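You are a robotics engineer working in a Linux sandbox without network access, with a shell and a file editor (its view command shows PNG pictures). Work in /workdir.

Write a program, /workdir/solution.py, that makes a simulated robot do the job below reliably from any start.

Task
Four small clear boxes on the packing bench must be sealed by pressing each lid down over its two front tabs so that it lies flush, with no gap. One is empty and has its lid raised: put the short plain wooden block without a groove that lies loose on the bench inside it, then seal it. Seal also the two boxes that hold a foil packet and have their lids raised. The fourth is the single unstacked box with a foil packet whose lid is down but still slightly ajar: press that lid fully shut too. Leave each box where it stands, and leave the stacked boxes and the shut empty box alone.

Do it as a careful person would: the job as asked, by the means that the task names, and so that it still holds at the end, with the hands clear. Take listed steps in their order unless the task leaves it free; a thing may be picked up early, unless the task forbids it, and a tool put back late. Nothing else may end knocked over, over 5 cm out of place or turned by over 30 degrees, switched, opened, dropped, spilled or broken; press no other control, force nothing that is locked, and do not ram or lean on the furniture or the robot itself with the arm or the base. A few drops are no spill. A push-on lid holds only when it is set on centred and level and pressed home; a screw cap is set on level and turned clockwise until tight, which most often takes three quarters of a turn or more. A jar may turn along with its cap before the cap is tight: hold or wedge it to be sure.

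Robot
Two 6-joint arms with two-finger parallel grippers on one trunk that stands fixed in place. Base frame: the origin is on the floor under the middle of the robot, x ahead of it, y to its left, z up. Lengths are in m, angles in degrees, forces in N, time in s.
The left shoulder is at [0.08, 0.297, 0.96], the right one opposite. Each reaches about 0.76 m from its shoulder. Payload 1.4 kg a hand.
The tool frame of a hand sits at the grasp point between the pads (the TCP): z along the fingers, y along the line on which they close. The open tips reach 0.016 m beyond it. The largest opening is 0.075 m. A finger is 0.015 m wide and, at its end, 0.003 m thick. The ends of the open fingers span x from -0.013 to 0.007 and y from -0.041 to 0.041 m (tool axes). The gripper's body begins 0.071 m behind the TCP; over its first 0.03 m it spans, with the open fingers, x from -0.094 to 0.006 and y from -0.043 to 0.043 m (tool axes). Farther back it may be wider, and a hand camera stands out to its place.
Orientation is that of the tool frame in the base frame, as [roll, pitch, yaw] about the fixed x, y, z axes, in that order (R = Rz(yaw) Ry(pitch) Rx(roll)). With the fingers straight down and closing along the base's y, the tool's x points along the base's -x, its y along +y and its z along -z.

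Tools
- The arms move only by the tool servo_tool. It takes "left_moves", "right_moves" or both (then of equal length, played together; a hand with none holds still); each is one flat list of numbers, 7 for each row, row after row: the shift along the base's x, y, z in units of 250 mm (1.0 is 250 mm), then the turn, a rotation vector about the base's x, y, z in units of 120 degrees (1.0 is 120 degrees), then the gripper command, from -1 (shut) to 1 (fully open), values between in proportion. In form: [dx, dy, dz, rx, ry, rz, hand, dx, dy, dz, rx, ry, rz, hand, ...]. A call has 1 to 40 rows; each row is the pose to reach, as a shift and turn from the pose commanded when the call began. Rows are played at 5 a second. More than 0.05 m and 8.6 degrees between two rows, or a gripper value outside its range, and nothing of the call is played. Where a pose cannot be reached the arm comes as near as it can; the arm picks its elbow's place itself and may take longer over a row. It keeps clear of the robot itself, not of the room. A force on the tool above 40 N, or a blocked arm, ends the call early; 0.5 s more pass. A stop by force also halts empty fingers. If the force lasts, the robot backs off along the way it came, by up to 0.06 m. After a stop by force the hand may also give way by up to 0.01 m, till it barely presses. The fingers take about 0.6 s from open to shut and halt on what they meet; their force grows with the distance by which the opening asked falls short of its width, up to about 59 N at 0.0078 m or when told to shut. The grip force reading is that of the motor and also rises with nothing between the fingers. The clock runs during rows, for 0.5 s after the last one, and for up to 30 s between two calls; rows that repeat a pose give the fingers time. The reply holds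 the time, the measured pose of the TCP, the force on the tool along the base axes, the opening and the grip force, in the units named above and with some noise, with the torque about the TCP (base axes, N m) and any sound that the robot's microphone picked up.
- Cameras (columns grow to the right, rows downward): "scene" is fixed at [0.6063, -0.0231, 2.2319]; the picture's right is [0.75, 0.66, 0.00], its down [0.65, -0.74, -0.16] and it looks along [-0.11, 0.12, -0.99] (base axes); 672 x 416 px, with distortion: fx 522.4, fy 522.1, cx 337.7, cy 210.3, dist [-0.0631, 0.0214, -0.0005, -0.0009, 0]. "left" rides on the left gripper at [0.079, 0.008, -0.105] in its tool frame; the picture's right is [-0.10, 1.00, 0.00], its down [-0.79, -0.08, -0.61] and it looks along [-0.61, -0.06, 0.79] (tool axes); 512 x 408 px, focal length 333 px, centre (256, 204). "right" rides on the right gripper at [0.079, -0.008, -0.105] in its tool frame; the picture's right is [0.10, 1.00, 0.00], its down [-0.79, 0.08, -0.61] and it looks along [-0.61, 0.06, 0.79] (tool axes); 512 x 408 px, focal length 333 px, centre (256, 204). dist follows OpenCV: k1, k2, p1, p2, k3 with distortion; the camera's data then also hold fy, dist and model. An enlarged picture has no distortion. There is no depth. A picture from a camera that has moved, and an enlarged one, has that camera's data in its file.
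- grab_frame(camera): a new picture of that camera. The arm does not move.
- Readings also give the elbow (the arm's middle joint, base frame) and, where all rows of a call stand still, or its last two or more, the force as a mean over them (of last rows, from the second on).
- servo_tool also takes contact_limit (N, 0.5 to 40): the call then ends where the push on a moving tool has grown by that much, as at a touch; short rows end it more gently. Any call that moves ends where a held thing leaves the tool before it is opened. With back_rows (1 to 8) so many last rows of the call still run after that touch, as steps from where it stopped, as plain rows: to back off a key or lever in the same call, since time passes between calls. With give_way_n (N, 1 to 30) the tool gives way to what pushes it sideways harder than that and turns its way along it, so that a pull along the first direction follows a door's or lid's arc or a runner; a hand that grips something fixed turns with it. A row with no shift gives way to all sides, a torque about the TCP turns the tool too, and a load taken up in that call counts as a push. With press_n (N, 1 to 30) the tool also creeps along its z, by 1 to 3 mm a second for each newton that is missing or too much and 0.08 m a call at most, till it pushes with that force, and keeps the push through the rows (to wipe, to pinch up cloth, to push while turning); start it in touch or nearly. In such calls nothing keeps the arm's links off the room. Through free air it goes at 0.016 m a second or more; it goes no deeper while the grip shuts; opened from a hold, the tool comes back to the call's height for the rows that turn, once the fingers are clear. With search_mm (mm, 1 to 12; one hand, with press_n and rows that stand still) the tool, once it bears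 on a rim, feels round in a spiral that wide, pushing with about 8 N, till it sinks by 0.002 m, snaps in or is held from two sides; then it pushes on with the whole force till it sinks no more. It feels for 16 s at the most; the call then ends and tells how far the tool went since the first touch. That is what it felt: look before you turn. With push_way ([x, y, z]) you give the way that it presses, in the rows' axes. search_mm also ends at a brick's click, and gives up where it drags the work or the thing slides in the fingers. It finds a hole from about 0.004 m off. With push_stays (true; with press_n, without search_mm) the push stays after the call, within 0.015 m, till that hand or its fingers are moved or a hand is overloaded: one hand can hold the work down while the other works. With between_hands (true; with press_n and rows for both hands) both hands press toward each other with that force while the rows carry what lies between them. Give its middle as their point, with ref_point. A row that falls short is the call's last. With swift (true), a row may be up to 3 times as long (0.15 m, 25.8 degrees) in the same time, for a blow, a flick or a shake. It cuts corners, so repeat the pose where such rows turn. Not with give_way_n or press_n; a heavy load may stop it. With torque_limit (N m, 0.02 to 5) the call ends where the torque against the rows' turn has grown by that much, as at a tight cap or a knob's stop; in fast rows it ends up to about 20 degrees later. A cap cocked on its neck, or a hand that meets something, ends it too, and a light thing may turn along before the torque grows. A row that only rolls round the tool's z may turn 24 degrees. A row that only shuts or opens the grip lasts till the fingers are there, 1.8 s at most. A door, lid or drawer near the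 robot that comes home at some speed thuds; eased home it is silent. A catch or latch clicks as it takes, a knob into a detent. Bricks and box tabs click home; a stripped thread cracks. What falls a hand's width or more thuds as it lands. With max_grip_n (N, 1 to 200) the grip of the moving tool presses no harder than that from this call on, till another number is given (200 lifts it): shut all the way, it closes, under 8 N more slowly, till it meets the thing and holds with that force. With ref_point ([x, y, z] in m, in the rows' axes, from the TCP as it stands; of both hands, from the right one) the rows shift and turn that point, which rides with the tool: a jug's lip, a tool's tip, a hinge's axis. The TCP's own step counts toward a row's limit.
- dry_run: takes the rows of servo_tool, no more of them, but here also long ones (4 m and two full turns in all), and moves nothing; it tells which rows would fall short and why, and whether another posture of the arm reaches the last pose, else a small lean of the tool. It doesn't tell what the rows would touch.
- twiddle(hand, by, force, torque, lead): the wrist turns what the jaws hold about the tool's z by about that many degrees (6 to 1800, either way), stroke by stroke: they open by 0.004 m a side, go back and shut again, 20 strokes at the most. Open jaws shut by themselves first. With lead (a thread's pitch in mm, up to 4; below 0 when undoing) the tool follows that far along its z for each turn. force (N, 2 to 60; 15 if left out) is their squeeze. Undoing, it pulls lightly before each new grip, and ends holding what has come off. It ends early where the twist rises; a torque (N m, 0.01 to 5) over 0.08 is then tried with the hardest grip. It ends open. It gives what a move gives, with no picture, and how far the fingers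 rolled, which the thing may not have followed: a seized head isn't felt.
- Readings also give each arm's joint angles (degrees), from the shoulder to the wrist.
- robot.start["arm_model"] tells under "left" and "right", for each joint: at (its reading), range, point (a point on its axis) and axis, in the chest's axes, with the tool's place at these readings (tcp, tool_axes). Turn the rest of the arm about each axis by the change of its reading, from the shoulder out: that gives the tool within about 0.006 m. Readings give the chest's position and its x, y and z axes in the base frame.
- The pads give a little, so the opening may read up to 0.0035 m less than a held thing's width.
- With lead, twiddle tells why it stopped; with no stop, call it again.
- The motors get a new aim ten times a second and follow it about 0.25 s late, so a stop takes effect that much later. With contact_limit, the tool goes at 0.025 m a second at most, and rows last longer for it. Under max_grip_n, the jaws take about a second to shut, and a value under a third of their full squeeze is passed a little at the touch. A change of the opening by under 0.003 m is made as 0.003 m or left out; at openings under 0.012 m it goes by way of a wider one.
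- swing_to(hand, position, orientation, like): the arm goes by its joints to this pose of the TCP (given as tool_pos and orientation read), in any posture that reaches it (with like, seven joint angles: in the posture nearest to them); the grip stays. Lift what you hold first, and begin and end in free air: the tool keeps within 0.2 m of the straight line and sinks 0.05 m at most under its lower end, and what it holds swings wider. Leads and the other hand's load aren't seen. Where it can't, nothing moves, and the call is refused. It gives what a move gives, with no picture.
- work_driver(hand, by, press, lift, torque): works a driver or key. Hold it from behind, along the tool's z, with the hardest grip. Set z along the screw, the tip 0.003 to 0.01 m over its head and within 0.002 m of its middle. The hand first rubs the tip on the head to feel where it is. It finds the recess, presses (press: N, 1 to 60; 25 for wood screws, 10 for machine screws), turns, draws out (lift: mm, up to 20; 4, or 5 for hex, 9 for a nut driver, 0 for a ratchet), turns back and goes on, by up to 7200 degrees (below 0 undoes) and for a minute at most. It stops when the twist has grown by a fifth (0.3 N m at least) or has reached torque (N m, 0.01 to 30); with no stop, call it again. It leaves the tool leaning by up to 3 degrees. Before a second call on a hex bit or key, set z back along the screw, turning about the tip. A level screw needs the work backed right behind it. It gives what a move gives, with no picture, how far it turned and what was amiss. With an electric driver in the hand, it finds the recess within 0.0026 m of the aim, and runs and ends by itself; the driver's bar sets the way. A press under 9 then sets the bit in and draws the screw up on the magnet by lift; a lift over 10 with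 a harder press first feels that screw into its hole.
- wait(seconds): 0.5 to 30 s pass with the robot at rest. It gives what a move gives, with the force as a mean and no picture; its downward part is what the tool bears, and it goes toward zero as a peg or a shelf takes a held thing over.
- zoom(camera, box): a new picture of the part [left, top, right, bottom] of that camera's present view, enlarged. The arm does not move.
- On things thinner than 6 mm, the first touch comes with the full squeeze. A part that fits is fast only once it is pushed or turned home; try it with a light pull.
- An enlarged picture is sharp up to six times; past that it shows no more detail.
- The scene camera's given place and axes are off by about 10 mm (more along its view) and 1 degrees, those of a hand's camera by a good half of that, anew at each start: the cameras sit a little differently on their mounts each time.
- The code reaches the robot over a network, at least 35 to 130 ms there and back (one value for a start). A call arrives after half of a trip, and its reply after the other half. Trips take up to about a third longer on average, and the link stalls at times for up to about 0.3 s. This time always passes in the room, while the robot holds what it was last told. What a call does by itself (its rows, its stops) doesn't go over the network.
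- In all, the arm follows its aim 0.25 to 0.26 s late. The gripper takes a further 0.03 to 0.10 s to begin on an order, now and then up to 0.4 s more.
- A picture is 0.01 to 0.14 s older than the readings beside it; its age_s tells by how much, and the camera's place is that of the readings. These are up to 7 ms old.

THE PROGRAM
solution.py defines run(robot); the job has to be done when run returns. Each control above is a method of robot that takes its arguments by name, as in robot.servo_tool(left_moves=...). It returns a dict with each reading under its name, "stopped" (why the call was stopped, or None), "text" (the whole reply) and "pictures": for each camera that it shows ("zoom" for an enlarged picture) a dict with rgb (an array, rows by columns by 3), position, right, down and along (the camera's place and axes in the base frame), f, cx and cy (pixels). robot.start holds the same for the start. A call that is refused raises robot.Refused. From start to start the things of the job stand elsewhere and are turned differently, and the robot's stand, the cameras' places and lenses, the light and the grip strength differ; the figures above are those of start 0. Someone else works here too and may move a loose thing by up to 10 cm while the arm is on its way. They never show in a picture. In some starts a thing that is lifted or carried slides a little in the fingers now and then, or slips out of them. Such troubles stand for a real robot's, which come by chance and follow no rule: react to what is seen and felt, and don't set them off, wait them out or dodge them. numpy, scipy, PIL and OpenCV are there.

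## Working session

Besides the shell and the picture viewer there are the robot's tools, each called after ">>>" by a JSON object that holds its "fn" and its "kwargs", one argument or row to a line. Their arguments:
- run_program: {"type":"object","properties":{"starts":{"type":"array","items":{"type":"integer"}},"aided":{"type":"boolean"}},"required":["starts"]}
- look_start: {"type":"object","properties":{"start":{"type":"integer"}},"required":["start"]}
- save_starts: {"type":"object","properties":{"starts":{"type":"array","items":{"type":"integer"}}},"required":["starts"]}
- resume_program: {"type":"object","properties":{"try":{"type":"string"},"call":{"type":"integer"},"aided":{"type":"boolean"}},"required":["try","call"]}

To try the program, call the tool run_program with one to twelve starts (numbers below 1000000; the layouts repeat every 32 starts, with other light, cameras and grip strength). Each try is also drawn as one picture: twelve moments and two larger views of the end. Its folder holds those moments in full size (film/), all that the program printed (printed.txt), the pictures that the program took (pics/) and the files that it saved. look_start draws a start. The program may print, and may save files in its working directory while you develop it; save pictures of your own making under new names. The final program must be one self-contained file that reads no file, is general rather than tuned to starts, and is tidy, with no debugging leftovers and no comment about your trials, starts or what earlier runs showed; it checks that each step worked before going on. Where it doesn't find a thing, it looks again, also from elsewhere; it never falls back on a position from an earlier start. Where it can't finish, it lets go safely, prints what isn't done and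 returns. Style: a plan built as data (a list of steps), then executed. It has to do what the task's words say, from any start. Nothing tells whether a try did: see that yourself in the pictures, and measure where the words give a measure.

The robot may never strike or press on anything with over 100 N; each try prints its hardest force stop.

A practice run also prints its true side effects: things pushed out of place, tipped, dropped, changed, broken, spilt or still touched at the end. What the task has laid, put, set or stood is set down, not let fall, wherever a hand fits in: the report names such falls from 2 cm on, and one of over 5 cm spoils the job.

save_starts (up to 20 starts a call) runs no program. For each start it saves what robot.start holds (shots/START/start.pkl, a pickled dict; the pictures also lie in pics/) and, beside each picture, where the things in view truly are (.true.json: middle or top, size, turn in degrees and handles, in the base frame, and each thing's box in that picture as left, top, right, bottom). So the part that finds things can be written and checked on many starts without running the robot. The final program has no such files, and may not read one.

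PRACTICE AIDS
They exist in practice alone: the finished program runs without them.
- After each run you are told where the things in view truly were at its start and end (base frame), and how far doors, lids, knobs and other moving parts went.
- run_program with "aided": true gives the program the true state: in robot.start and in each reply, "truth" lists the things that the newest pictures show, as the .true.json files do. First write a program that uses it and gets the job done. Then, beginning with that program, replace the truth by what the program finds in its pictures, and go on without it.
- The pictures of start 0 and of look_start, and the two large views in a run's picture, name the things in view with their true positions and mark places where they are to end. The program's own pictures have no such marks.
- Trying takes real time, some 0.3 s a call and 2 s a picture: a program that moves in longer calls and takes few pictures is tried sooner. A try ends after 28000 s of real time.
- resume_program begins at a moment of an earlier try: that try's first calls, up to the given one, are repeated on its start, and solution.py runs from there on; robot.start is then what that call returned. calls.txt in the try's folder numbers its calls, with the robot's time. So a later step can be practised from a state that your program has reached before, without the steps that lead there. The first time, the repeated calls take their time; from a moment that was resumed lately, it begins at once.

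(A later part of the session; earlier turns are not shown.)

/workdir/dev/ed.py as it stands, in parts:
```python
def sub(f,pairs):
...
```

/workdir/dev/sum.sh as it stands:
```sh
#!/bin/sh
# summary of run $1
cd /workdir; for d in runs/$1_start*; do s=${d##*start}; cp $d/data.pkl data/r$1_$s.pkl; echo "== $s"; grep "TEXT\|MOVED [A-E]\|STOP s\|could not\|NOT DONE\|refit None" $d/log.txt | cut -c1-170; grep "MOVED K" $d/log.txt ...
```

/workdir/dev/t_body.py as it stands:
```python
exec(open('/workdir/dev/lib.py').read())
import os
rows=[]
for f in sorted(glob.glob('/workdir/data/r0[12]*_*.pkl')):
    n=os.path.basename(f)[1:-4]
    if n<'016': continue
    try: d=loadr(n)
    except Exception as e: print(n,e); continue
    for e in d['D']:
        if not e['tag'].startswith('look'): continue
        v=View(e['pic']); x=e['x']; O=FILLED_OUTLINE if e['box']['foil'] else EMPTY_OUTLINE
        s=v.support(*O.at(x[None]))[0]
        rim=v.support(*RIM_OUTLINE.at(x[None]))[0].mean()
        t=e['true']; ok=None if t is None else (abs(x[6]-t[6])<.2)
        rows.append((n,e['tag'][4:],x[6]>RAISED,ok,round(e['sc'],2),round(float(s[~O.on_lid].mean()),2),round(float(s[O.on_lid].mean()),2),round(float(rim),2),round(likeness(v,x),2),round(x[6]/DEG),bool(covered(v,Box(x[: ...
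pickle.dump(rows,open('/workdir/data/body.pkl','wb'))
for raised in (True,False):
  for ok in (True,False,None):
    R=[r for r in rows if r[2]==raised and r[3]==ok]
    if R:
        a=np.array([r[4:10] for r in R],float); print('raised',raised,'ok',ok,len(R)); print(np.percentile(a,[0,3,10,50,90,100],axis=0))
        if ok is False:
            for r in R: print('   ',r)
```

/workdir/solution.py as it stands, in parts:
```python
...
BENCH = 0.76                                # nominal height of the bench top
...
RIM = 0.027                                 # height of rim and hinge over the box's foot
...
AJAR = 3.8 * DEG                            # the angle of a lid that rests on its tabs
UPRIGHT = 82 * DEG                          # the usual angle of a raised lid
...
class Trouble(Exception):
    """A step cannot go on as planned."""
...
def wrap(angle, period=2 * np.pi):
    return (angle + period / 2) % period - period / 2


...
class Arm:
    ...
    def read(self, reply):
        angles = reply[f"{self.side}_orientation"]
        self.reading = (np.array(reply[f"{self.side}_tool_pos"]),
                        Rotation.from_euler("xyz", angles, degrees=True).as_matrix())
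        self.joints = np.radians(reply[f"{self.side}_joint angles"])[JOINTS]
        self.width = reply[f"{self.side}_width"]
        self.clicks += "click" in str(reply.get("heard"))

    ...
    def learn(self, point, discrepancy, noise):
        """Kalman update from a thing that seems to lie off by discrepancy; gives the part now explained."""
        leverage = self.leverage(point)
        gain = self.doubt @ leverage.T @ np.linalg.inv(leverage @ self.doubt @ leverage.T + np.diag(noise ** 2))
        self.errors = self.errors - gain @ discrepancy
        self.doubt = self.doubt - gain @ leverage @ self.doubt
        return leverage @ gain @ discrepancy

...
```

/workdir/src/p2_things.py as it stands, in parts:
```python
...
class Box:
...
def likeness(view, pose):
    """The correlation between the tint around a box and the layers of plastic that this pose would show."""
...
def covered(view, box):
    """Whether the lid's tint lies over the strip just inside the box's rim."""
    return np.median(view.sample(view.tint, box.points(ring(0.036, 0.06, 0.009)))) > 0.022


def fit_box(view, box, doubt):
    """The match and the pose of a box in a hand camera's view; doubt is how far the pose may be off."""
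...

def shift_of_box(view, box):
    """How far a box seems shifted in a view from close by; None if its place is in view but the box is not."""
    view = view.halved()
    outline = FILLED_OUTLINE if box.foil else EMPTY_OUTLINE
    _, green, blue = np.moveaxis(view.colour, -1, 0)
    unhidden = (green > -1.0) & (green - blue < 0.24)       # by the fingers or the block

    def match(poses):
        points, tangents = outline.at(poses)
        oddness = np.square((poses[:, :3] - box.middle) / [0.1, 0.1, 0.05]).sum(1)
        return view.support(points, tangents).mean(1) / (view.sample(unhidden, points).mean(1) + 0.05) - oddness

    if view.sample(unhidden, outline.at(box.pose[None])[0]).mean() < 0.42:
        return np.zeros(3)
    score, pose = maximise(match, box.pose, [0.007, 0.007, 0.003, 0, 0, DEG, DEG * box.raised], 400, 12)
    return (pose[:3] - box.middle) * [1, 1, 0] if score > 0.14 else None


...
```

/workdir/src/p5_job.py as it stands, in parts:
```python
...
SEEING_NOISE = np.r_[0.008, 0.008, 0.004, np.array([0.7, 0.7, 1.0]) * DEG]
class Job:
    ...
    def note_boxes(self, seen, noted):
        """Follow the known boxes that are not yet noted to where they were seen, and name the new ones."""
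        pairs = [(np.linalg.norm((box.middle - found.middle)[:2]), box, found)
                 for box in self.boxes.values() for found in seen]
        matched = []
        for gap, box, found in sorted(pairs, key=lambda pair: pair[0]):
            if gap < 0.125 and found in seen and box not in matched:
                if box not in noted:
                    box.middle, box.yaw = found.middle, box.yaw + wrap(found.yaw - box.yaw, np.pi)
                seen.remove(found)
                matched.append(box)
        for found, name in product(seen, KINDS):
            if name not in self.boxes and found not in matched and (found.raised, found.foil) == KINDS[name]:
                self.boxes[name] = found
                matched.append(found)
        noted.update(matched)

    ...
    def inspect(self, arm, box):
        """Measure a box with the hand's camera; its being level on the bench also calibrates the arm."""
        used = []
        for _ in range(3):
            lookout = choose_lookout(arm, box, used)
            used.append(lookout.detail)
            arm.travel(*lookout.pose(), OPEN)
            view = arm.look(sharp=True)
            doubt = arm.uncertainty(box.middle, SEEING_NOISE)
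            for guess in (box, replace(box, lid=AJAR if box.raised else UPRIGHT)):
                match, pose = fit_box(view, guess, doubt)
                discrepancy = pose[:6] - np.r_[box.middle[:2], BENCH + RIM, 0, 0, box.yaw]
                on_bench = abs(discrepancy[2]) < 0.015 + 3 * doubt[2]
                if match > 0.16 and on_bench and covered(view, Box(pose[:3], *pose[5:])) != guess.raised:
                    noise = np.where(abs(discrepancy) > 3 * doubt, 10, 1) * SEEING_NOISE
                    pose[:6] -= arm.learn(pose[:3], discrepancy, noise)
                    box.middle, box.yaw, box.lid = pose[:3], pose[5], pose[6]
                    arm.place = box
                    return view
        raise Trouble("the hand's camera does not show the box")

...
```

```bash
cd /workdir && sh dev/sum.sh 022 >/dev/null; sed -i "s/r0\[12\]\*_\*/r022_*/" dev/t_body.py && sed -i "s/if ok is False:/if True:/" dev/t_body.py && python dev/t_body.py 2>&1 | sed 's/np\.[a-zA-Z_0-9]*//g' | grep -v "022_3\|022_42\|022_78"
```

```text
raised True ok True 31
[[ 0.06   0.02   0.1    0.02   0.19  77.   ]
 [ 0.087  0.029  0.136  0.038  0.226 77.9  ]
 [ 0.21   0.27   0.2    0.3    0.42  79.   ]
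 [ 0.39   0.48   0.32   0.49   0.59  81.   ]
 [ 0.48   0.6    0.38   0.53   0.74  84.   ]
 [ 0.52   0.62   0.42   0.55   0.79  85.   ]]
    ('022_43', 'E', , , (0.36), 0.39, 0.32, 0.3, (0.74), 84, False)
    ('022_43', 'E', , , (0.49), 0.62, 0.38, 0.54, (0.79), 84, False)
    ('022_43', 'B', , , (0.06), 0.02, 0.1, 0.02, (0.23), 78, False)
    ('022_43', 'B', , , (0.09), 0.03, 0.14, 0.06, (0.19), 77, False)
    ('022_43', 'B', , , (0.18), 0.15, 0.2, 0.04, (0.46), 81, False)
    ('022_43', 'A', , , (0.21), 0.27, 0.2, 0.47, (0.46), 80, False)
    ('022_55', 'E', , , (0.47), 0.58, 0.36, 0.49, (0.71), 84, False)
    ('022_55', 'E', , , (0.45), 0.6, 0.31, 0.51, (0.72), 84, False)
    ('022_55', 'E', , , (0.39), 0.5, 0.29, 0.51, (0.7), 84, False)
    ('022_55', 'B', , , (0.41), 0.46, 0.38, 0.49, (0.41), 79, False)
    ('022_55', 'B', , , (0.42), 0.48, 0.37, 0.5, (0.47), 79, False)
    ('022_55', 'A', , , (0.37), 0.38, 0.36, 0.49, (0.58), 80, False)
    ('022_55', 'A', , , (0.36), 0.38, 0.36, 0.48, (0.58), 80, False)
raised True ok False 10
[[ 0.22   0.     0.34   0.     0.11  56.   ]
 [ 0.223  0.     0.343  0.     0.132 56.54 ]
 [ 0.229  0.     0.349  0.     0.182 57.8  ]
 [ 0.23   0.03   0.36   0.04   0.2   61.5  ]
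 [ 0.245  0.05   0.447  0.06   0.203 65.   ]
 [ 0.29   0.05   0.51   0.06   0.23  65.   ]]
    ('022_43', 'C', , , (0.24), 0.0, 0.44, 0.0, (0.23), 58, False)
    ('022_43', 'C', , , (0.29), 0.0, 0.51, 0.0, (0.11), 56, False)
    ('022_43', 'C', , , (0.23), 0.03, 0.36, 0.04, (0.2), 65, False)
    ('022_43', 'C', , , (0.22), 0.03, 0.35, 0.04, (0.2), 61, False)
    ('022_43', 'C', , , (0.23), 0.03, 0.36, 0.04, (0.2), 65, False)
    ('022_43', 'C', , , (0.23), 0.03, 0.36, 0.04, (0.2), 61, False)
    ('022_43', 'C', , , (0.23), 0.03, 0.36, 0.04, (0.2), 65, False)
    ('022_43', 'C', , , (0.24), 0.05, 0.36, 0.06, (0.2), 62, False)
    ('022_43', 'C', , , (0.23), 0.03, 0.36, 0.04, (0.19), 64, False)
    ('022_43', 'C', , , (0.23), 0.05, 0.34, 0.06, (0.2), 61, False)
raised True ok None 2
[[ 0.11   0.     0.19   0.     0.26  84.   ]
 [ 0.116  0.013  0.191  0.013  0.271 84.09 ]
 [ 0.13   0.042  0.193  0.045  0.298 84.3  ]
 [ 0.21   0.21   0.205  0.225  0.45  85.5  ]
 [ 0.29   0.378  0.217  0.405  0.602 86.7  ]
 [ 0.31   0.42   0.22   0.45   0.64  87.   ]]
    ('022_43', '?', , None, (0.11), 0.0, 0.22, 0.0, (0.26), 87, False)
    ('022_43', '?', , None, (0.31), 0.42, 0.19, 0.45, (0.64), 84, False)
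raised False ok True 30
[[ 0.07   0.02   0.03   0.01  -0.17   4.   ]
 [ 0.087  0.055  0.1    0.097 -0.17   4.   ]
 [ 0.09   0.069  0.11   0.129 -0.133  4.   ]
 [ 0.32   0.18   0.4    0.21   0.775  4.   ]
 [ 0.37   0.302  0.451  0.301  0.882  4.   ]
 [ 0.4    0.34   0.48   0.35   0.92   4.   ]]
    ('022_43', 'E', , , (0.37), 0.34, 0.4, 0.29, (0.84), 4, True)
    ('022_43', 'B', , , (0.31), 0.22, 0.41, 0.19, (0.88), 4, True)
    ('022_43', 'A', , , (0.32), 0.15, 0.44, 0.23, (0.79), 4, True)
    ('022_43', 'C', , , (0.09), 0.02, 0.15, 0.01, (-0.13), 4, False)
    ('022_43', 'C', , , (0.12), 0.1, 0.14, 0.19, (0.01), 4, False)
    ('022_43', 'C', , , (0.09), 0.06, 0.11, 0.11, (-0.16), 4, False)
    ('022_43', 'C', , , (0.09), 0.06, 0.11, 0.12, (-0.17), 4, False)
    ('022_43', 'C', , , (0.09), 0.07, 0.11, 0.13, (-0.17), 4, False)
    ('022_43', 'C', , , (0.07), 0.15, 0.03, 0.13, (0.11), 4, False)
    ('022_55', 'E', , , (0.37), 0.3, 0.44, 0.22, (0.77), 4, True)
    ('022_55', 'B', , , (0.35), 0.23, 0.44, 0.21, (0.87), 4, True)
    ('022_55', 'A', , , (0.31), 0.16, 0.42, 0.24, (0.79), 4, True)
    ('022_55', 'C', , , (0.32), 0.23, 0.39, 0.31, (0.69), 4, True)
    ('022_55', 'C', , , (0.36), 0.18, 0.48, 0.19, (0.73), 4, True)
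raised False ok False 2
[[0.19  0.18  0.21  0.2   0.17  4.   ]
 [0.191 0.181 0.21  0.201 0.17  4.   ]
 [0.192 0.184 0.211 0.204 0.17  4.   ]
 [0.2   0.2   0.215 0.22  0.17  4.   ]
 [0.208 0.216 0.219 0.236 0.17  4.   ]
 [0.21  0.22  0.22  0.24  0.17  4.   ]]
    ('022_43', 'B', , , (0.21), 0.22, 0.21, 0.2, (0.17), 4, False)
    ('022_43', 'B', , , (0.19), 0.18, 0.22, 0.24, (0.17), 4, False)
raised False ok None 1
[[0.2  0.13 0.28 0.13 0.2  4.  ]
 [0.2  0.13 0.28 0.13 0.2  4.  ]
 [0.2  0.13 0.28 0.13 0.2  4.  ]
 [0.2  0.13 0.28 0.13 0.2  4.  ]
 [0.2  0.13 0.28 0.13 0.2  4.  ]
 [0.2  0.13 0.28 0.13 0.2  4.  ]]
    ('022_43', '?', , None, (0.2), 0.13, 0.28, 0.13, (0.2), 4, False)
```

```bash
cd /workdir && cat dev/ed.py && python - <<'E'
exec(open('dev/ed.py').read())
sub('src/p2_things.py',[('def shift_of_box(view, box):','''def measure_box(view, box, doubt):
    """The pose of a box in a hand camera's view, with its lid as expected or else the other way; or None."""
    for guess in (box, replace(box, lid=AJAR if box.raised else UPRIGHT)):
        match, pose = fit_box(view, guess, doubt)
        if abs(pose[5] - box.yaw) > 3 * doubt[5]:
            match, pose = fit_box(view, replace(guess, middle=np.r_[pose[:2], box.middle[2]], yaw=pose[5]), doubt)
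        on_bench = abs(pose[2] - BENCH - RIM) < 0.015 + 3 * doubt[2]
        lid_agrees = covered(view, Box(pose[:3], *pose[5:])) != guess.raised
        if match > 0.16 and likeness(view, pose) > 0.3 and on_bench and lid_agrees:
            return pose
    return None


def shift_of_box(view, box):''')])
s=open('src/p5_job.py').read()
a=s.index("            for guess in (box, replace(box, lid=AJAR if box.raised"); b=s.index("        raise Trouble(\"the hand's camera does not show")
s=s[:a]+'''            pose = measure_box(view, box, doubt)
            if pose is not None:
                discrepancy = pose[:6] - np.r_[box.middle[:2], BENCH + RIM, 0, 0, box.yaw]
                noise = np.where(abs(discrepancy) > 3 * doubt, 10, 1) * SEEING_NOISE
                pose[:6] -= arm.learn(pose[:3], discrepancy, noise)
                box.middle, box.yaw, box.lid = pose[:3], pose[5], pose[6]
                arm.place = box
                return view
'''+s[b:]
s=s.replace('''                    box.middle, box.yaw = found.middle, box.yaw + wrap(found.yaw - box.yaw, np.pi)
''','''                    box.middle, box.lid = found.middle, found.lid
                    box.yaw += wrap(found.yaw - box.yaw, np.pi)
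''')
open('src/p5_job.py','w').write(s)
E
cat src/p*.py dev/harness.py dev/faults.py > solution.py; python -c "import solution"; python -m pyflakes --version; awk 'length>120' src/p*.py
```

```text
def sub(f,pairs):
    s=open(f).read()
    for a,b in pairs:
        if isinstance(a,tuple):
            i=s.index(a[0]); j=s.index(a[1],i) if a[1] else len(s); s=s[:i]+b+s[j:]
        else:
            assert s.count(a)==1,(a,s.count(a)); s=s.replace(a,b)
    open(f,'w').write(s)
python3.13: No module named pyflakes
```

>>> {"fn": "run_program", "kwargs": {
  "starts": [43,48,50,38],
  "aided": true
}}

```text
start 43: the program ran to its end; ended at 245 s after 132 calls; force stops 1, the hardest at 40 N; side effects: none; picture: runs/023_start43/film.png
truly, at the start (base frame, m): highest block of the red basin middle [0.52, -0.271, 0.771], turned -46.0 degrees; reserve clear box top [0.617, -0.118, 0.763], turned -51.0 degrees; reserve clear box lid middle [0.659, -0.084, 0.841], turned to 85.0 degrees (shut 0.0, open 175.0); top box of the fourth front stack from the left li middle [0.37, 0.248, 0.841], turned to 80.0 degrees (shut 0.0, open 175.0); top box of the third front stack from the left lid middle [0.493, 0.065, 0.841], turned to 80.0 degrees (shut 0.0, open 175.0); single packed box lid middle [0.774, 0.341, 0.801], turned to 3.8 degrees (shut 0.0, open 175.0); boxed foil packet middle [0.334, 0.219, 0.775], turned -51.0 degrees; top box of the fourth front stack from the left middle [0.33, 0.216, 0.773], turned -51.0 degrees; long foil scrap middle [0.341, 0.335, 0.761], its own corners [[0.314, 0.347, 0.76], [0.352, 0.307, 0.76], [0.369, 0.323, 0.76], [0.331, 0.363, 0.76]], 100% lying open; boxed foil packet middle [0.453, 0.032, 0.775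], turned -51.0 degrees; top box of the third front stack from the left middle [0.453, 0.033, 0.773], turned -51.0 degrees; empty clear box lid middle [0.434, 0.39, 0.794], turned to 0.0 degrees (shut 0.0, open 175.0); empty clear box middle [0.433, 0.39, 0.774], turned -142.0 degrees; teal flowered mat middle [0.525, 0.288, 0.762], its own corners [[0.406, 0.289, 0.762], [0.487, 0.177, 0.762], [0.642, 0.288, 0.762], [0.56, 0.4, 0.762]], 100% lying open; used foil sheet middle [0.259, 0.465, 0.777], its own corners [[0.184, 0.469, 0.771], [0.273, 0.386, 0.763], [0.326, 0.457, 0.785], [0.251, 0.546, 0.79]], 100% lying open; used foil sheet middle [0.384, 0.51, 0.821], its own corners [[0.353, 0.472, 0.824], [0.418, 0.499, 0.828], [0.422, 0.555, 0.83], [0.34, 0.516, 0.822]], 100% lying open
truly, at the end (base frame, m): highest block of the red basin middle [0.615, -0.115, 0.775], turned -50.0 degrees; reserve clear box top [0.617, -0.118, 0.763], turned -51.0 degrees; reserve clear box lid middle [0.616, -0.118, 0.794], turned to -0.0 degrees (shut 0.0, open 175.0); top box of the fourth front stack from the left li middle [0.33, 0.217, 0.794], turned to -0.0 degrees (shut 0.0, open 175.0); top box of the third front stack from the left lid middle [0.454, 0.033, 0.794], turned to -0.0 degrees (shut 0.0, open 175.0); single packed box lid middle [0.781, 0.352, 0.797], turned to -0.0 degrees (shut 0.0, open 175.0); used foil sheet middle [0.192, 0.628, 0.799], its own corners [[0.177, 0.575, 0.799], [0.247, 0.619, 0.805], [0.219, 0.687, 0.788], [0.111, 0.628, 0.796]], 96% lying open; used foil sheet middle [0.184, 0.514, 0.761], its own corners [[0.226, 0.604, 0.776], [0.097, 0.474, 0.737], [0.142, 0.425, 0.747], [0.271, 0.555, 0.788]], 100% lying open; used foil sheet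 middle [0.28, 0.526, 0.799], its own corners [[0.204, 0.49, 0.771], [0.338, 0.45, 0.803], [0.393, 0.547, 0.807], [0.189, 0.62, 0.814]], 90% lying open; used foil sheet middle [0.169, 0.677, 0.786], its own corners [[0.161, 0.622, 0.81], [0.232, 0.668, 0.797], [0.195, 0.76, 0.784], [0.081, 0.685, 0.787]], 92% lying open; used foil sheet middle [0.259, 0.465, 0.777], its own corners [[0.184, 0.469, 0.771], [0.273, 0.386, 0.763], [0.326, 0.457, 0.785], [0.251, 0.546, 0.79]], 100% lying open; used foil sheet middle [0.312, 0.566, 0.813], its own corners [[0.217, 0.568, 0.805], [0.388, 0.514, 0.812], [0.418, 0.568, 0.816], [0.221, 0.63, 0.811]], 99% lying open; used foil sheet middle [0.102, 0.713, 0.782], its own corners [[0.109, 0.771, 0.77], [0.044, 0.71, 0.795], [0.092, 0.655, 0.781], [0.16, 0.716, 0.767]], 100% lying open; used foil sheet middle [0.053, 0.728, 0.788], its own corners [[-0.038, 0.727, 0.816], [0.08, 0.659, 0.77], [0.138, 0.732, 0.766], [0.026, 0.793, 0.775]], 89% lying open; long dark foil sheet across the heap's middle middle [0.334, 0.607, 0.819], its own corners [[0.215, 0.626, 0.816], [0.41, 0.526, 0.812], [0.463, 0.59, 0.816], [0.241, 0.687, 0.832]], 92% lying open; used foil sheet middle [0.384, 0.51, 0.821], its own corners [[0.353, 0.472, 0.824], [0.418, 0.499, 0.828], [0.422, 0.555, 0.83], [0.34, 0.516, 0.822]], 100% lying open
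truly, parts that move: reserve clear box lid turns from 0 (shut) to 175 (open) degrees: 85 at the start, -0 to 85 on the way, -0 at the end; top box of the fourth front stack from the left li turns from 0 (shut) to 175 (open) degrees: 80 at the start, -0 to 80 on the way, -0 at the end; top box of the third front stack from the left lid turns from 0 (shut) to 175 (open) degrees: 80 at the start, -0 to 80 on the way, -0 at the end; single packed box lid turns from 0 (shut) to 175 (open) degrees: 3.8 at the start, -0 to 3.8 on the way, -0 at the end; empty clear box lid turns from 0 (shut) to 175 (open) degrees: 0 at the start, 0 to 0 on the way, 0 at the end; stacked clear box lid turns from 0 (shut) to 175 (open) degrees: -0 at the start, -0 to -0 on the way, -0 at the end; stacked clear box lid turns from 0 (shut) to 175 (open) degrees: -0 at the start, -0 to -0 on the way, -0 at the end; stacked clear box lid turns from 0 (shut) to 175 (open) degrees: -0 at the start, -0 to -0 on the way, -0 at the end
FAULT boxes
could not put the block into the empty box: the block is not where it was
the left arm did not finish its move (stopped in row 4 (left hand): the force on the tool passed its limit at 40 N (the readings are from after the stop); the commanded pose is now the measured one)
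END {'E': (-0.0, 0), 'B': (-0.0, 0), 'A': (-0.0, 0), 'C': (-0.0, 14)}
real 282 cpu 49

start 48: the program ran to its end; ended at 220 s after 122 calls; force stops 1, the hardest at 40 N; side effects: none; picture: runs/023_start48/film.png
truly, at the start (base frame, m): highest block of the red basin middle [0.291, -0.182, 0.771], turned -92.0 degrees; reserve clear box top [0.395, -0.137, 0.763], turned -84.0 degrees; reserve clear box lid middle [0.448, -0.131, 0.841], turned to 85.0 degrees (shut 0.0, open 175.0); top box of the fourth front stack from the left li middle [0.39, 0.305, 0.841], turned to 80.0 degrees (shut 0.0, open 175.0); top box of the third front stack from the left lid middle [0.392, 0.084, 0.841], turned to 80.0 degrees (shut 0.0, open 175.0); single packed box lid middle [0.778, 0.161, 0.801], turned to 3.8 degrees (shut 0.0, open 175.0); boxed foil packet middle [0.34, 0.079, 0.775], turned -84.0 degrees; top box of the third front stack from the left middle [0.341, 0.079, 0.773], turned -84.0 degrees; boxed foil packet middle [0.344, 0.301, 0.775], turned -84.0 degrees; top box of the fourth front stack from the left middle [0.339, 0.3, 0.773], turned -84.0 degrees; reserve clear box middle [0.393, -0.137, 0.773], turned -84.0 degrees; square foil scrap middle [0.49, -0.099, 0.763], its own corners [[0.501, -0.08, 0.76], [0.47, -0.092, 0.76], [0.48, -0.118, 0.764], [0.511, -0.106, 0.765]], 100% lying open; loose foil packet middle [0.511, -0.031, 0.771], turned 5.0 degrees; long foil scrap middle [0.414, 0.393, 0.761], its own corners [[0.398, 0.418, 0.76], [0.407, 0.364, 0.76], [0.43, 0.368, 0.76], [0.42, 0.422, 0.76]], 100% lying open; teal flowered mat middle [0.541, 0.253, 0.762], its own corners [[0.442, 0.319, 0.762], [0.448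, 0.181, 0.762], [0.638, 0.188, 0.762], [0.632, 0.327, 0.762]], 100% lying open; blue flowered mat middle [0.555, 0.104, 0.762], its own corners [[0.459, 0.173, 0.762], [0.465, 0.028, 0.762], [0.649, 0.036, 0.762], [0.643, 0.18, 0.762]], 100% lying open
truly, at the end (base frame, m): highest block of the red basin middle [0.366, -0.136, 0.775], turned -89.0 degrees; reserve clear box top [0.395, -0.137, 0.763], turned -84.0 degrees; reserve clear box lid middle [0.394, -0.137, 0.794], turned to -0.0 degrees (shut 0.0, open 175.0); top box of the fourth front stack from the left li middle [0.339, 0.3, 0.794], turned to -0.0 degrees (shut 0.0, open 175.0); top box of the third front stack from the left lid middle [0.342, 0.079, 0.794], turned to -0.0 degrees (shut 0.0, open 175.0); single packed box lid middle [0.787, 0.16, 0.797], turned to -0.0 degrees (shut 0.0, open 175.0); used foil sheet middle [0.416, 0.546, 0.777], its own corners [[0.355, 0.591, 0.771], [0.384, 0.473, 0.763], [0.468, 0.503, 0.785], [0.454, 0.619, 0.79]], 100% lying open; used foil sheet middle [0.381, 0.629, 0.761], its own corners [[0.465, 0.681, 0.776], [0.285, 0.643, 0.737], [0.297, 0.577, 0.747], [0.476, 0.615, 0.788]], 100% lying open; boxed foil packet middle [0.344, 0.3, 0.775], turned -84.0 degrees; top box of the fourth front stack from the left middle [0.339, 0.3, 0.773], turned -84.0 degrees; long foil scrap middle [0.414, 0.393, 0.761], its own corners [[0.398, 0.418, 0.76], [0.407, 0.364, 0.76], [0.43, 0.368, 0.76], [0.42, 0.422, 0.76]], 100% lying open
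truly, parts that move: reserve clear box lid turns from 0 (shut) to 175 (open) degrees: 85 at the start, -0 to 85 on the way, -0 at the end; top box of the fourth front stack from the left li turns from 0 (shut) to 175 (open) degrees: 80 at the start, -0 to 80 on the way, -0 at the end; top box of the third front stack from the left lid turns from 0 (shut) to 175 (open) degrees: 80 at the start, -0 to 80 on the way, -0 at the end; single packed box lid turns from 0 (shut) to 175 (open) degrees: 3.8 at the start, -0 to 3.8 on the way, -0 at the end; empty clear box lid turns from 0 (shut) to 175 (open) degrees: 0 at the start, 0 to 0 on the way, 0 at the end; stacked clear box lid turns from 0 (shut) to 175 (open) degrees: -0 at the start, -0 to -0 on the way, -0 at the end; stacked clear box lid turns from 0 (shut) to 175 (open) degrees: -0 at the start, -0 to -0 on the way, -0 at the end; stacked clear box lid turns from 0 (shut) to 175 (open) degrees: -0 at the start, -0 to -0 on the way, -0 at the end
FAULT drop1
could not put the block into the empty box: the block is not in the fingers
the right arm did not finish its move (stopped in row 4 (right hand): the force on the tool passed its limit at 40 N (the readings are from after the stop); the commanded pose is now the measured one)
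END {'E': (-0.0, 0), 'B': (-0.0, 0), 'A': (-0.0, 0), 'C': (-0.0, 9)}
real 299 cpu 46

start 50: the program ran to its end; ended at 254 s after 146 calls; force stops 2, the hardest at 40 N; side effects: none; picture: runs/023_start50/film.png
truly, at the start (base frame, m): highest block of the red basin middle [0.53, -0.17, 0.771], turned 130.0 degrees; reserve clear box top [0.659, -0.141, 0.763], turned -52.0 degrees; reserve clear box lid middle [0.701, -0.108, 0.841], turned to 85.0 degrees (shut 0.0, open 175.0); top box of the fourth front stack from the left li middle [0.416, 0.228, 0.841], turned to 80.0 degrees (shut 0.0, open 175.0); top box of the third front stack from the left lid middle [0.537, 0.043, 0.841], turned to 80.0 degrees (shut 0.0, open 175.0); single packed box lid middle [0.822, 0.316, 0.801], turned to 3.8 degrees (shut 0.0, open 175.0); boxed foil packet middle [0.38, 0.199, 0.775], turned -52.0 degrees; top box of the fourth front stack from the left middle [0.376, 0.196, 0.773], turned -52.0 degrees; long foil scrap middle [0.389, 0.315, 0.761], its own corners [[0.362, 0.327, 0.76], [0.399, 0.287, 0.76], [0.416, 0.302, 0.76], [0.379, 0.343, 0.76]], 100% lying open; boxed foil packet middle [0.497, 0.011, 0.775], turned -52.0 degrees; top box of the third front stack from the left middle [0.497, 0.011, 0.773], turned -52.0 degrees; empty clear box lid middle [0.482, 0.368, 0.794], turned to 0.0 degrees (shut 0.0, open 175.0); used foil sheet middle [0.308, 0.445, 0.777], its own corners [[0.233, 0.45, 0.771], [0.321, 0.366, 0.763], [0.375, 0.436, 0.785], [0.302, 0.527, 0.79]], 100% lying open; empty clear box middle [0.482, 0.369, 0.774], turned -143.0 degrees; teal flowered mat middle [0.572, 0.265, 0.762], its own corners [[0.453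, 0.268, 0.762], [0.533, 0.154, 0.762], [0.689, 0.263, 0.762], [0.609, 0.377, 0.762]], 100% lying open; used foil sheet middle [0.434, 0.489, 0.821], its own corners [[0.402, 0.451, 0.824], [0.468, 0.477, 0.828], [0.472, 0.534, 0.83], [0.39, 0.495, 0.822]], 100% lying open
truly, at the end (base frame, m): highest block of the red basin middle [0.659, -0.141, 0.776], turned 126.0 degrees; reserve clear box top [0.66, -0.141, 0.763], turned -52.0 degrees; reserve clear box lid middle [0.659, -0.142, 0.794], turned to -0.0 degrees (shut 0.0, open 175.0); top box of the fourth front stack from the left li middle [0.377, 0.196, 0.794], turned to -0.0 degrees (shut 0.0, open 175.0); top box of the third front stack from the left lid middle [0.498, 0.011, 0.794], turned to -0.0 degrees (shut 0.0, open 175.0); single packed box lid middle [0.826, 0.323, 0.797], turned to -0.0 degrees (shut 0.0, open 175.0); used foil sheet middle [0.105, 0.711, 0.788], its own corners [[0.015, 0.711, 0.816], [0.132, 0.642, 0.77], [0.191, 0.714, 0.766], [0.079, 0.776, 0.775]], 89% lying open; used foil sheet middle [0.243, 0.609, 0.799], its own corners [[0.227, 0.557, 0.799], [0.298, 0.6, 0.805], [0.271, 0.668, 0.788], [0.163, 0.611, 0.796]], 96% lying open; used foil sheet middle [0.154, 0.696, 0.782], its own corners [[0.162, 0.753, 0.77], [0.096, 0.693, 0.795], [0.143, 0.637, 0.781], [0.212, 0.698, 0.767]], 100% lying open; used foil sheet middle [0.221, 0.659, 0.786], its own corners [[0.212, 0.603, 0.81], [0.283, 0.649, 0.797], [0.248, 0.741, 0.784], [0.133, 0.667, 0.787]], 92% lying open; used foil sheet middle [0.234, 0.495, 0.761], its own corners [[0.277, 0.584, 0.776], [0.146, 0.456, 0.737], [0.191, 0.407, 0.747], [0.322, 0.535, 0.788]], 100% lying open; used foil sheet middle [0.197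, 0.761, 0.789], its own corners [[0.116, 0.744, 0.788], [0.277, 0.749, 0.778], [0.278, 0.777, 0.787], [0.116, 0.773, 0.78]], 91% lying open; used foil sheet middle [0.154, 0.77, 0.772], its own corners [[0.041, 0.784, 0.793], [0.179, 0.658, 0.77], [0.268, 0.756, 0.769], [0.126, 0.883, 0.762]], 100% lying open; used foil sheet middle [0.33, 0.506, 0.799], its own corners [[0.254, 0.471, 0.771], [0.387, 0.43, 0.803], [0.443, 0.526, 0.807], [0.24, 0.601, 0.814]], 90% lying open; used foil sheet middle [0.243, 0.734, 0.772], its own corners [[0.225, 0.79, 0.781], [0.197, 0.699, 0.771], [0.262, 0.679, 0.761], [0.29, 0.768, 0.784]], 100% lying open; used foil sheet middle [0.308, 0.445, 0.777], its own corners [[0.233, 0.45, 0.771], [0.321, 0.366, 0.763], [0.375, 0.436, 0.785], [0.302, 0.527, 0.79]], 100% lying open
truly, parts that move: reserve clear box lid turns from 0 (shut) to 175 (open) degrees: 85 at the start, -0 to 85 on the way, -0 at the end; top box of the fourth front stack from the left li turns from 0 (shut) to 175 (open) degrees: 80 at the start, -0 to 80 on the way, -0 at the end; top box of the third front stack from the left lid turns from 0 (shut) to 175 (open) degrees: 80 at the start, -0 to 80 on the way, -0 at the end; single packed box lid turns from 0 (shut) to 175 (open) degrees: 3.8 at the start, -0 to 3.8 on the way, -0 at the end; empty clear box lid turns from 0 (shut) to 175 (open) degrees: 0 at the start, 0 to 0 on the way, 0 at the end; stacked clear box lid turns from 0 (shut) to 175 (open) degrees: -0 at the start, -0 to -0 on the way, -0 at the end; stacked clear box lid turns from 0 (shut) to 175 (open) degrees: -0 at the start, -0 to -0 on the way, -0 at the end; stacked clear box lid turns from 0 (shut) to 175 (open) degrees: -0 at the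 start, -0 to -0 on the way, -0 at the end
FAULT drop.7
could not put the block into the empty box: the block is not in the fingers
the right arm did not finish its move (stopped in row 4 (right hand): the force on the tool passed its limit at 40 N (the readings are from after the stop); the commanded pose is now the measured one)
the left arm did not finish its move (stopped in row 4 (left hand): the force on the tool passed its limit at 40 N (the readings are from after the stop); the commanded pose is now the measured one)
END {'E': (-0.0, 1), 'B': (-0.0, 0), 'A': (-0.0, 0), 'C': (-0.0, 8)}
real 292 cpu 47

start 38: the program ran to its end; ended at 308 s after 193 calls; force stops 0; side effects: none; picture: runs/023_start38/film.png
truly, at the start (base frame, m): highest block of the red basin middle [0.231, -0.183, 0.771], turned 112.0 degrees; reserve clear box top [0.369, -0.195, 0.763], turned -93.0 degrees; reserve clear box lid middle [0.422, -0.198, 0.841], turned to 85.0 degrees (shut 0.0, open 175.0); top box of the fourth front stack from the left li middle [0.431, 0.242, 0.841], turned to 80.0 degrees (shut 0.0, open 175.0); top box of the third front stack from the left lid middle [0.399, 0.023, 0.841], turned to 80.0 degrees (shut 0.0, open 175.0); single packed box lid middle [0.793, 0.04, 0.801], turned to 3.8 degrees (shut 0.0, open 175.0); reserve clear box middle [0.367, -0.195, 0.773], turned -93.0 degrees; boxed foil packet middle [0.348, 0.026, 0.775], turned -93.0 degrees; top box of the third front stack from the left middle [0.348, 0.026, 0.773], turned -93.0 degrees; boxed foil packet middle [0.385, 0.244, 0.775], turned -93.0 degrees; top box of the fourth front stack from the left middle [0.38, 0.245, 0.773], turned -93.0 degrees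; square foil scrap middle [0.469, -0.173, 0.763], its own corners [[0.482, -0.155, 0.76], [0.449, -0.163, 0.76], [0.455, -0.19, 0.764], [0.488, -0.183, 0.765]], 100% lying open; loose foil packet middle [0.499, -0.109, 0.771], turned -4.0 degrees; half-round grooved block middle [0.577, -0.277, 0.9], turned 154.0 degrees; grooved block middle [0.591, -0.249, 0.869], turned -5.0 degrees; half-round grooved block middle [0.572, -0.307, 0.882], turned 143.0 degrees
truly, at the end (base frame, m): highest block of the red basin middle [0.295, -0.191, 0.772], turned 97.0 degrees; reserve clear box top [0.359, -0.193, 0.763], turned -86.0 degrees; reserve clear box lid middle [0.359, -0.193, 0.799], turned to 5.7 degrees (shut 0.0, open 175.0); top box of the fourth front stack from the left li middle [0.38, 0.245, 0.794], turned to -0.0 degrees (shut 0.0, open 175.0); top box of the third front stack from the left lid middle [0.349, 0.026, 0.794], turned to -0.0 degrees (shut 0.0, open 175.0); single packed box lid middle [0.797, 0.04, 0.797], turned to -0.0 degrees (shut 0.0, open 175.0)
truly, parts that move: reserve clear box lid turns from 0 (shut) to 175 (open) degrees: 85 at the start, 5.7 to 85.3 on the way, 5.7 at the end; top box of the fourth front stack from the left li turns from 0 (shut) to 175 (open) degrees: 80 at the start, -0 to 80 on the way, -0 at the end; top box of the third front stack from the left lid turns from 0 (shut) to 175 (open) degrees: 80 at the start, -0 to 80 on the way, -0 at the end; single packed box lid turns from 0 (shut) to 175 (open) degrees: 3.8 at the start, -0 to 3.8 on the way, -0 at the end; empty clear box lid turns from 0 (shut) to 175 (open) degrees: 0 at the start, 0 to 0 on the way, 0 at the end; stacked clear box lid turns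 from 0 (shut) to 175 (open) degrees: -0 at the start, -0 to -0 on the way, -0 at the end; stacked clear box lid turns from 0 (shut) to 175 (open) degrees: -0 at the start, -0 to -0 on the way, -0 at the end; stacked clear box lid turns from 0 (shut) to 175 (open) degrees: -0 at the start, -0 to -0 on the way, -0 at the end
FAULT drop.85
could not put the block into the empty box: the block is not in the fingers
could not put the block into the empty box: the box does not seem to be where it was
could not put the block into the empty box: the lid is down
could not put the block into the empty box: the lid is down
could not put the block into the empty box: the lid is down
NOT DONE: put the block into the empty box
NOT DONE: lower the lid of the empty box
NOT DONE: press home the lid of the empty box
END {'E': (5.7, 12), 'B': (-0.0, 0), 'A': (-0.0, 1), 'C': (-0.0, 5)}
real 389 cpu 80
```

```bash
cd /workdir && sh dev/sum.sh 023 >/dev/null; grep -v " box " runs/023_start38/log.txt | cut -c1-190 | head -90
```

```text
  9.9 blocks [([4, -29, 2], -0.8, 0.3)]
  9.9 >> done: look over the bench
 22.0 fit E tint 0.001 0.46 d [-4 37  0] [ 2.2  1.2 -0.3] lid 84.2 dist 0.30 dep 67
 22.0   insp right err (array([  3, -24,   0]), -0.8, 85.0) dq [ 0.   0.  -0.3 -0.4  2.3 -0.1] [ -4 -19   0] mount [ 5  2 -3]
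 22.0 blocks []
 29.1 blocks [([3, -19, 0], 0.1, 0.4)]
 32.7 blocks [([2, -21, 0], -0.7, 0.2)]
 34.8   edge right [ 0.23  -0.197  0.805] off [ 0 -1  0] [-0.2 -0.2 -0.1] tilt 0 lag [-0.7  0.5  0.   0.1 -0.5 -0.8] F [-0.7, 0.5, 1.1]
 35.9   edge right [ 0.232 -0.201  0.791] off [-1 -2 -1] [ 0.   0.6 -0.1] tilt 0 lag [-0.1  0.   0.   0.1 -0.3 -0.4] F [-0.4, 1.3, 0.0]
 36.9   edge right [ 0.233 -0.204  0.781] off [0 2 1] [ 0.3 -0.1 -0. ] tilt 0 lag [-0.3  0.3  0.1 -0.1 -0.  -0.6] F [-2.2, -1.0, 3.5]
 36.9 refit (array([-1, -2, -3]), np.float64(0.11))
 39.7    MOVED K [-2 -1 43] z 0.814
 39.7 refit (array([ 1, -2, -4]), np.float64(0.31))
 39.7 held [-3  0 14] change [-3  0  4] [ 0.  -0.4  0. ] misfit 0.3 w 0.0242
 42.6    MOVED K [78 -7  6] z 0.82
 44.6    MOVED K [-11   0 -48] z 0.772
 46.2 DROPPED
 47.3 >> could not put the block into the empty box: the block is not in the fingers
 54.1 blocks [([3, -29, -1], -0.8, 0.5), ([-106, 614, 0], -8.5, 0.7)]
 65.6 fit E tint -0.001 0.45 d [-1  7  0] [ 0.   0.2 -0.1] lid 84.1 dist 0.30 dep 67
 65.6   insp right err (array([  3, -26,   0]), -0.9, 84.9) dq [ 0.   0.  -0.3 -0.5  2.3 -0.2] [ -4 -22   0] mount [ 5  2 -3]
 65.6 blocks [([1, -23, 0], 0.0, 0.4)]
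 73.0 blocks [([4, -25, -3], 0.1, 0.3)]
 76.6 blocks [([2, -27, -5], 0.2, 0.6)]
 78.9   edge right [ 0.305 -0.21   0.801] off [ 0 -1  0] [-0.1 -0.2 -0. ] tilt 0 lag [-0.1  0.5 -0.   0.2 -0.1 -0.2] F [0.4, 0.9, 2.0]
 80.0   edge right [ 0.305 -0.214  0.787] off [0 1 0] [-0.1 -0.  -0.2] tilt 0 lag [-0.4  0.5  0.1 -0.  -0.2 -0.7] F [-0.7, 0.3, 1.9]
 81.2   edge right [ 0.305 -0.217  0.777] off [0 1 2] [0.4 0.  0.3] tilt 0 lag [-0.3  0.9  0.4 -0.5  0.2 -0.3] F [-2.3, 0.8, 5.3]
 81.2 refit (array([-1, -1, -4]), np.float64(0.64))
 87.5    MOVED K [14  5  3] z 0.775
 87.5    MOVED E [ 4 19  0] z 0.787
 88.8    MOVED K [-7 -2 41] z 0.816
 88.8    MOVED E [-6 -2 36] z 0.823
 88.8 refit (array([-3, -1, -6]), np.float64(0.48))
 88.8 held [-1 -3 16] change [-1 -3  6] [  0. -13.   0.] misfit 0.5 w 0.027
 92.0    MOVED K [22 -6  9] z 0.825
 92.0    MOVED E [ 13 -29  43] z 0.866
 92.0    LID E 85.3 -> 71.0
 92.0    LID E 71.0 -> 68.9
 92.0 refit (array([ 0,  0, -1]), np.float64(0.49))
 92.0 held [-1 -3 17] change [0 0 1] [-0.  -0.8 -0. ] misfit 0.5 w 0.0269
 93.8    MOVED K [36 -1  4] z 0.829
 93.8    MOVED E [36 -1  6] z 0.872
 93.8    LID E 68.9 -> 49.3
 93.8   edge right [ 0.363 -0.224  0.838] off [ 0 -1  0] [ 0.1  0.2 -0. ] tilt 24 lag [-0.2  0.3 -0.7 -0.5 -0.7 -0.2] F [-1.9, 0.8, -0.2]
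 93.8 shift None
 99.1    MOVED K [-52   7 -53] z 0.776
 99.1    MOVED E [-44  29 -85] z 0.787
100.5    MOVED K [ 0  0 -4] z 0.772
103.0    MOVED K [-14  -3   0] z 0.772
103.0    MOVED E [-13  -8   0] z 0.787
103.0    LID E 50.0 -> 5.7
107.6 blocks []
107.6 blocks [([-107, 612, -1], -6.0, 0.4)]
126.3 fit E tint 0.061 0.36 d [-4 35  5] [-0.7  4.2  2.5] lid 3.8 dist 0.32 dep 65
126.3   insp left err (array([  3, -23,   4]), -0.7, 5.7) dq [ 0.6  0.2 -0.7 -0.8  2.7 -2.7] [-10 -26  -6] mount [ 1 -3 -1]
126.3 blocks [([1, 5, -2], 1.4, 0.8)]
126.3 >> could not put the block into the empty box: the lid is down
135.5 blocks [([-106, 614, -1], -7.1, 0.7)]
149.0 fit E tint 0.041 0.39 d [-1  8  0] [0.6 0.3 0.2] lid 3.8 dist 0.31 dep 67
149.0   insp left err (array([  2, -25,   0]), -0.9, 5.7) dq [ 0.6  0.2 -0.7 -1.   2.6 -2.7] [-10 -28  -7] mount [ 1 -3  0]
149.0 blocks [([4, -20, -4], -1.0, 1.2)]
149.0 >> could not put the block into the empty box: the lid is down
158.1 blocks []
158.1 blocks []
168.1 blocks []
174.0 blocks []
179.6 blocks [([-11, -10, -8], 1.1, 1.6)]
194.7 fit E tint 0.053 0.35 d [2 4 0] [0.4 0.6 0.6] lid 3.8 dist 0.30 dep 67
194.7   insp right err (array([  4, -27,   0]), -0.6, 5.7) dq [-0.   0.  -0.4 -0.6  2.5 -0.1] [ -6 -22   0] mount [ 5  2 -4]
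194.7 blocks [([5, -24, -3], -0.6, 1.2)]
194.7 >> could not put the block into the empty box: the lid is down
200.4 fit B tint -0.004 0.34 d [-3  9  2] [ 0.8 -0.5 -0.5] lid 80.2 dist 0.30 dep 64
200.4   insp right err (array([  6, -23,   2]), -1.2, 80.0) dq [-0.1  0.  -0.3 -0.4  2.5 -0.3] [ -4 -23   0] mount [ 5  2 -4]
205.4 shift [4 1 0]
207.1   edge right [ 0.423 -0.001  0.922] off [0 1 1] [ 0.8 -0.9 -0.2] tilt 0 lag [-0.2  0.4  0.1 -0.1  0.   0.1] F [-8.2, -5.7, -2.4]
208.6   edge right [ 0.423 -0.001  0.892] off [0 1 1] [ 0.2 -0.1 -0.1] tilt 0 lag [-0.2  0.4  0.3 -0.2  0.2 -0. ] F [-5.6, -2.3, -0.6]
212.4    LID B 80.0 -> 3.8
217.3 fit B tint 0.061 0.35 d [-4  1  0] [ 0.2 -0.5  0.2] lid 3.8 dist 0.30 dep 64
217.3   insp right err (array([  7, -21,   1]), -1.0, 3.8) dq [-0.2  0.  -0.2 -0.4  2.5 -0.3] [ -3 -22   0] mount [ 5  2 -4]
217.3 >> done: lower the lid of the first open box
224.0 shift [ 1 -4  0]
225.6   edge right [0.337 0.001 0.837] off [0 0 0] [ 0.2  0.1 -0.4] tilt 0 lag [-0.2  0.8 -0.   0.1  0.1 -0.4] F [-2.4, -2.0, 1.0]
226.8   edge right [0.337 0.001 0.824] off [0 0 0] [0.  0.2 0.1] tilt 0 lag [-0.2  0.8 -0.  -0.   0.3 -0.2] F [-2.6, -1.2, 1.1]
227.7   edge right [0.337 0.001 0.814] off [0 1 3] [-0.1  0.1  0.1] tilt 0 lag [-0.2  0.7  0.7 -0.9  0.3 -0.1] F [0.9, 1.7, 4.3]
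229.5    LID B 3.2 -> -0.0
229.5    HEARD click STOP None
229.5   push tip [335   2 797] q [ 43.7  39.8  89.8  51.3  87.2 103.1] lag [ 0.   0.4  0.   0.6  0.3 -0.1] F [-1.4, -2.3, 0.1] [5.7, -0.0, 80.0, 3.8]
230.7 >> done: press home the lid of the first open box
243.7 fit A tint 0.000 0.33 d [-13  15  -6] [ 1.6  0.4 -1.1] lid 79.5 dist 0.29 dep 67
243.7   insp left err (array([  3, -22,  -4]), -2.0, 80.0) dq [ 0.6  0.3 -1.3 -0.7  2.  -2.6] [ -5 -30  -7] mount [ 1 -3  0]
```

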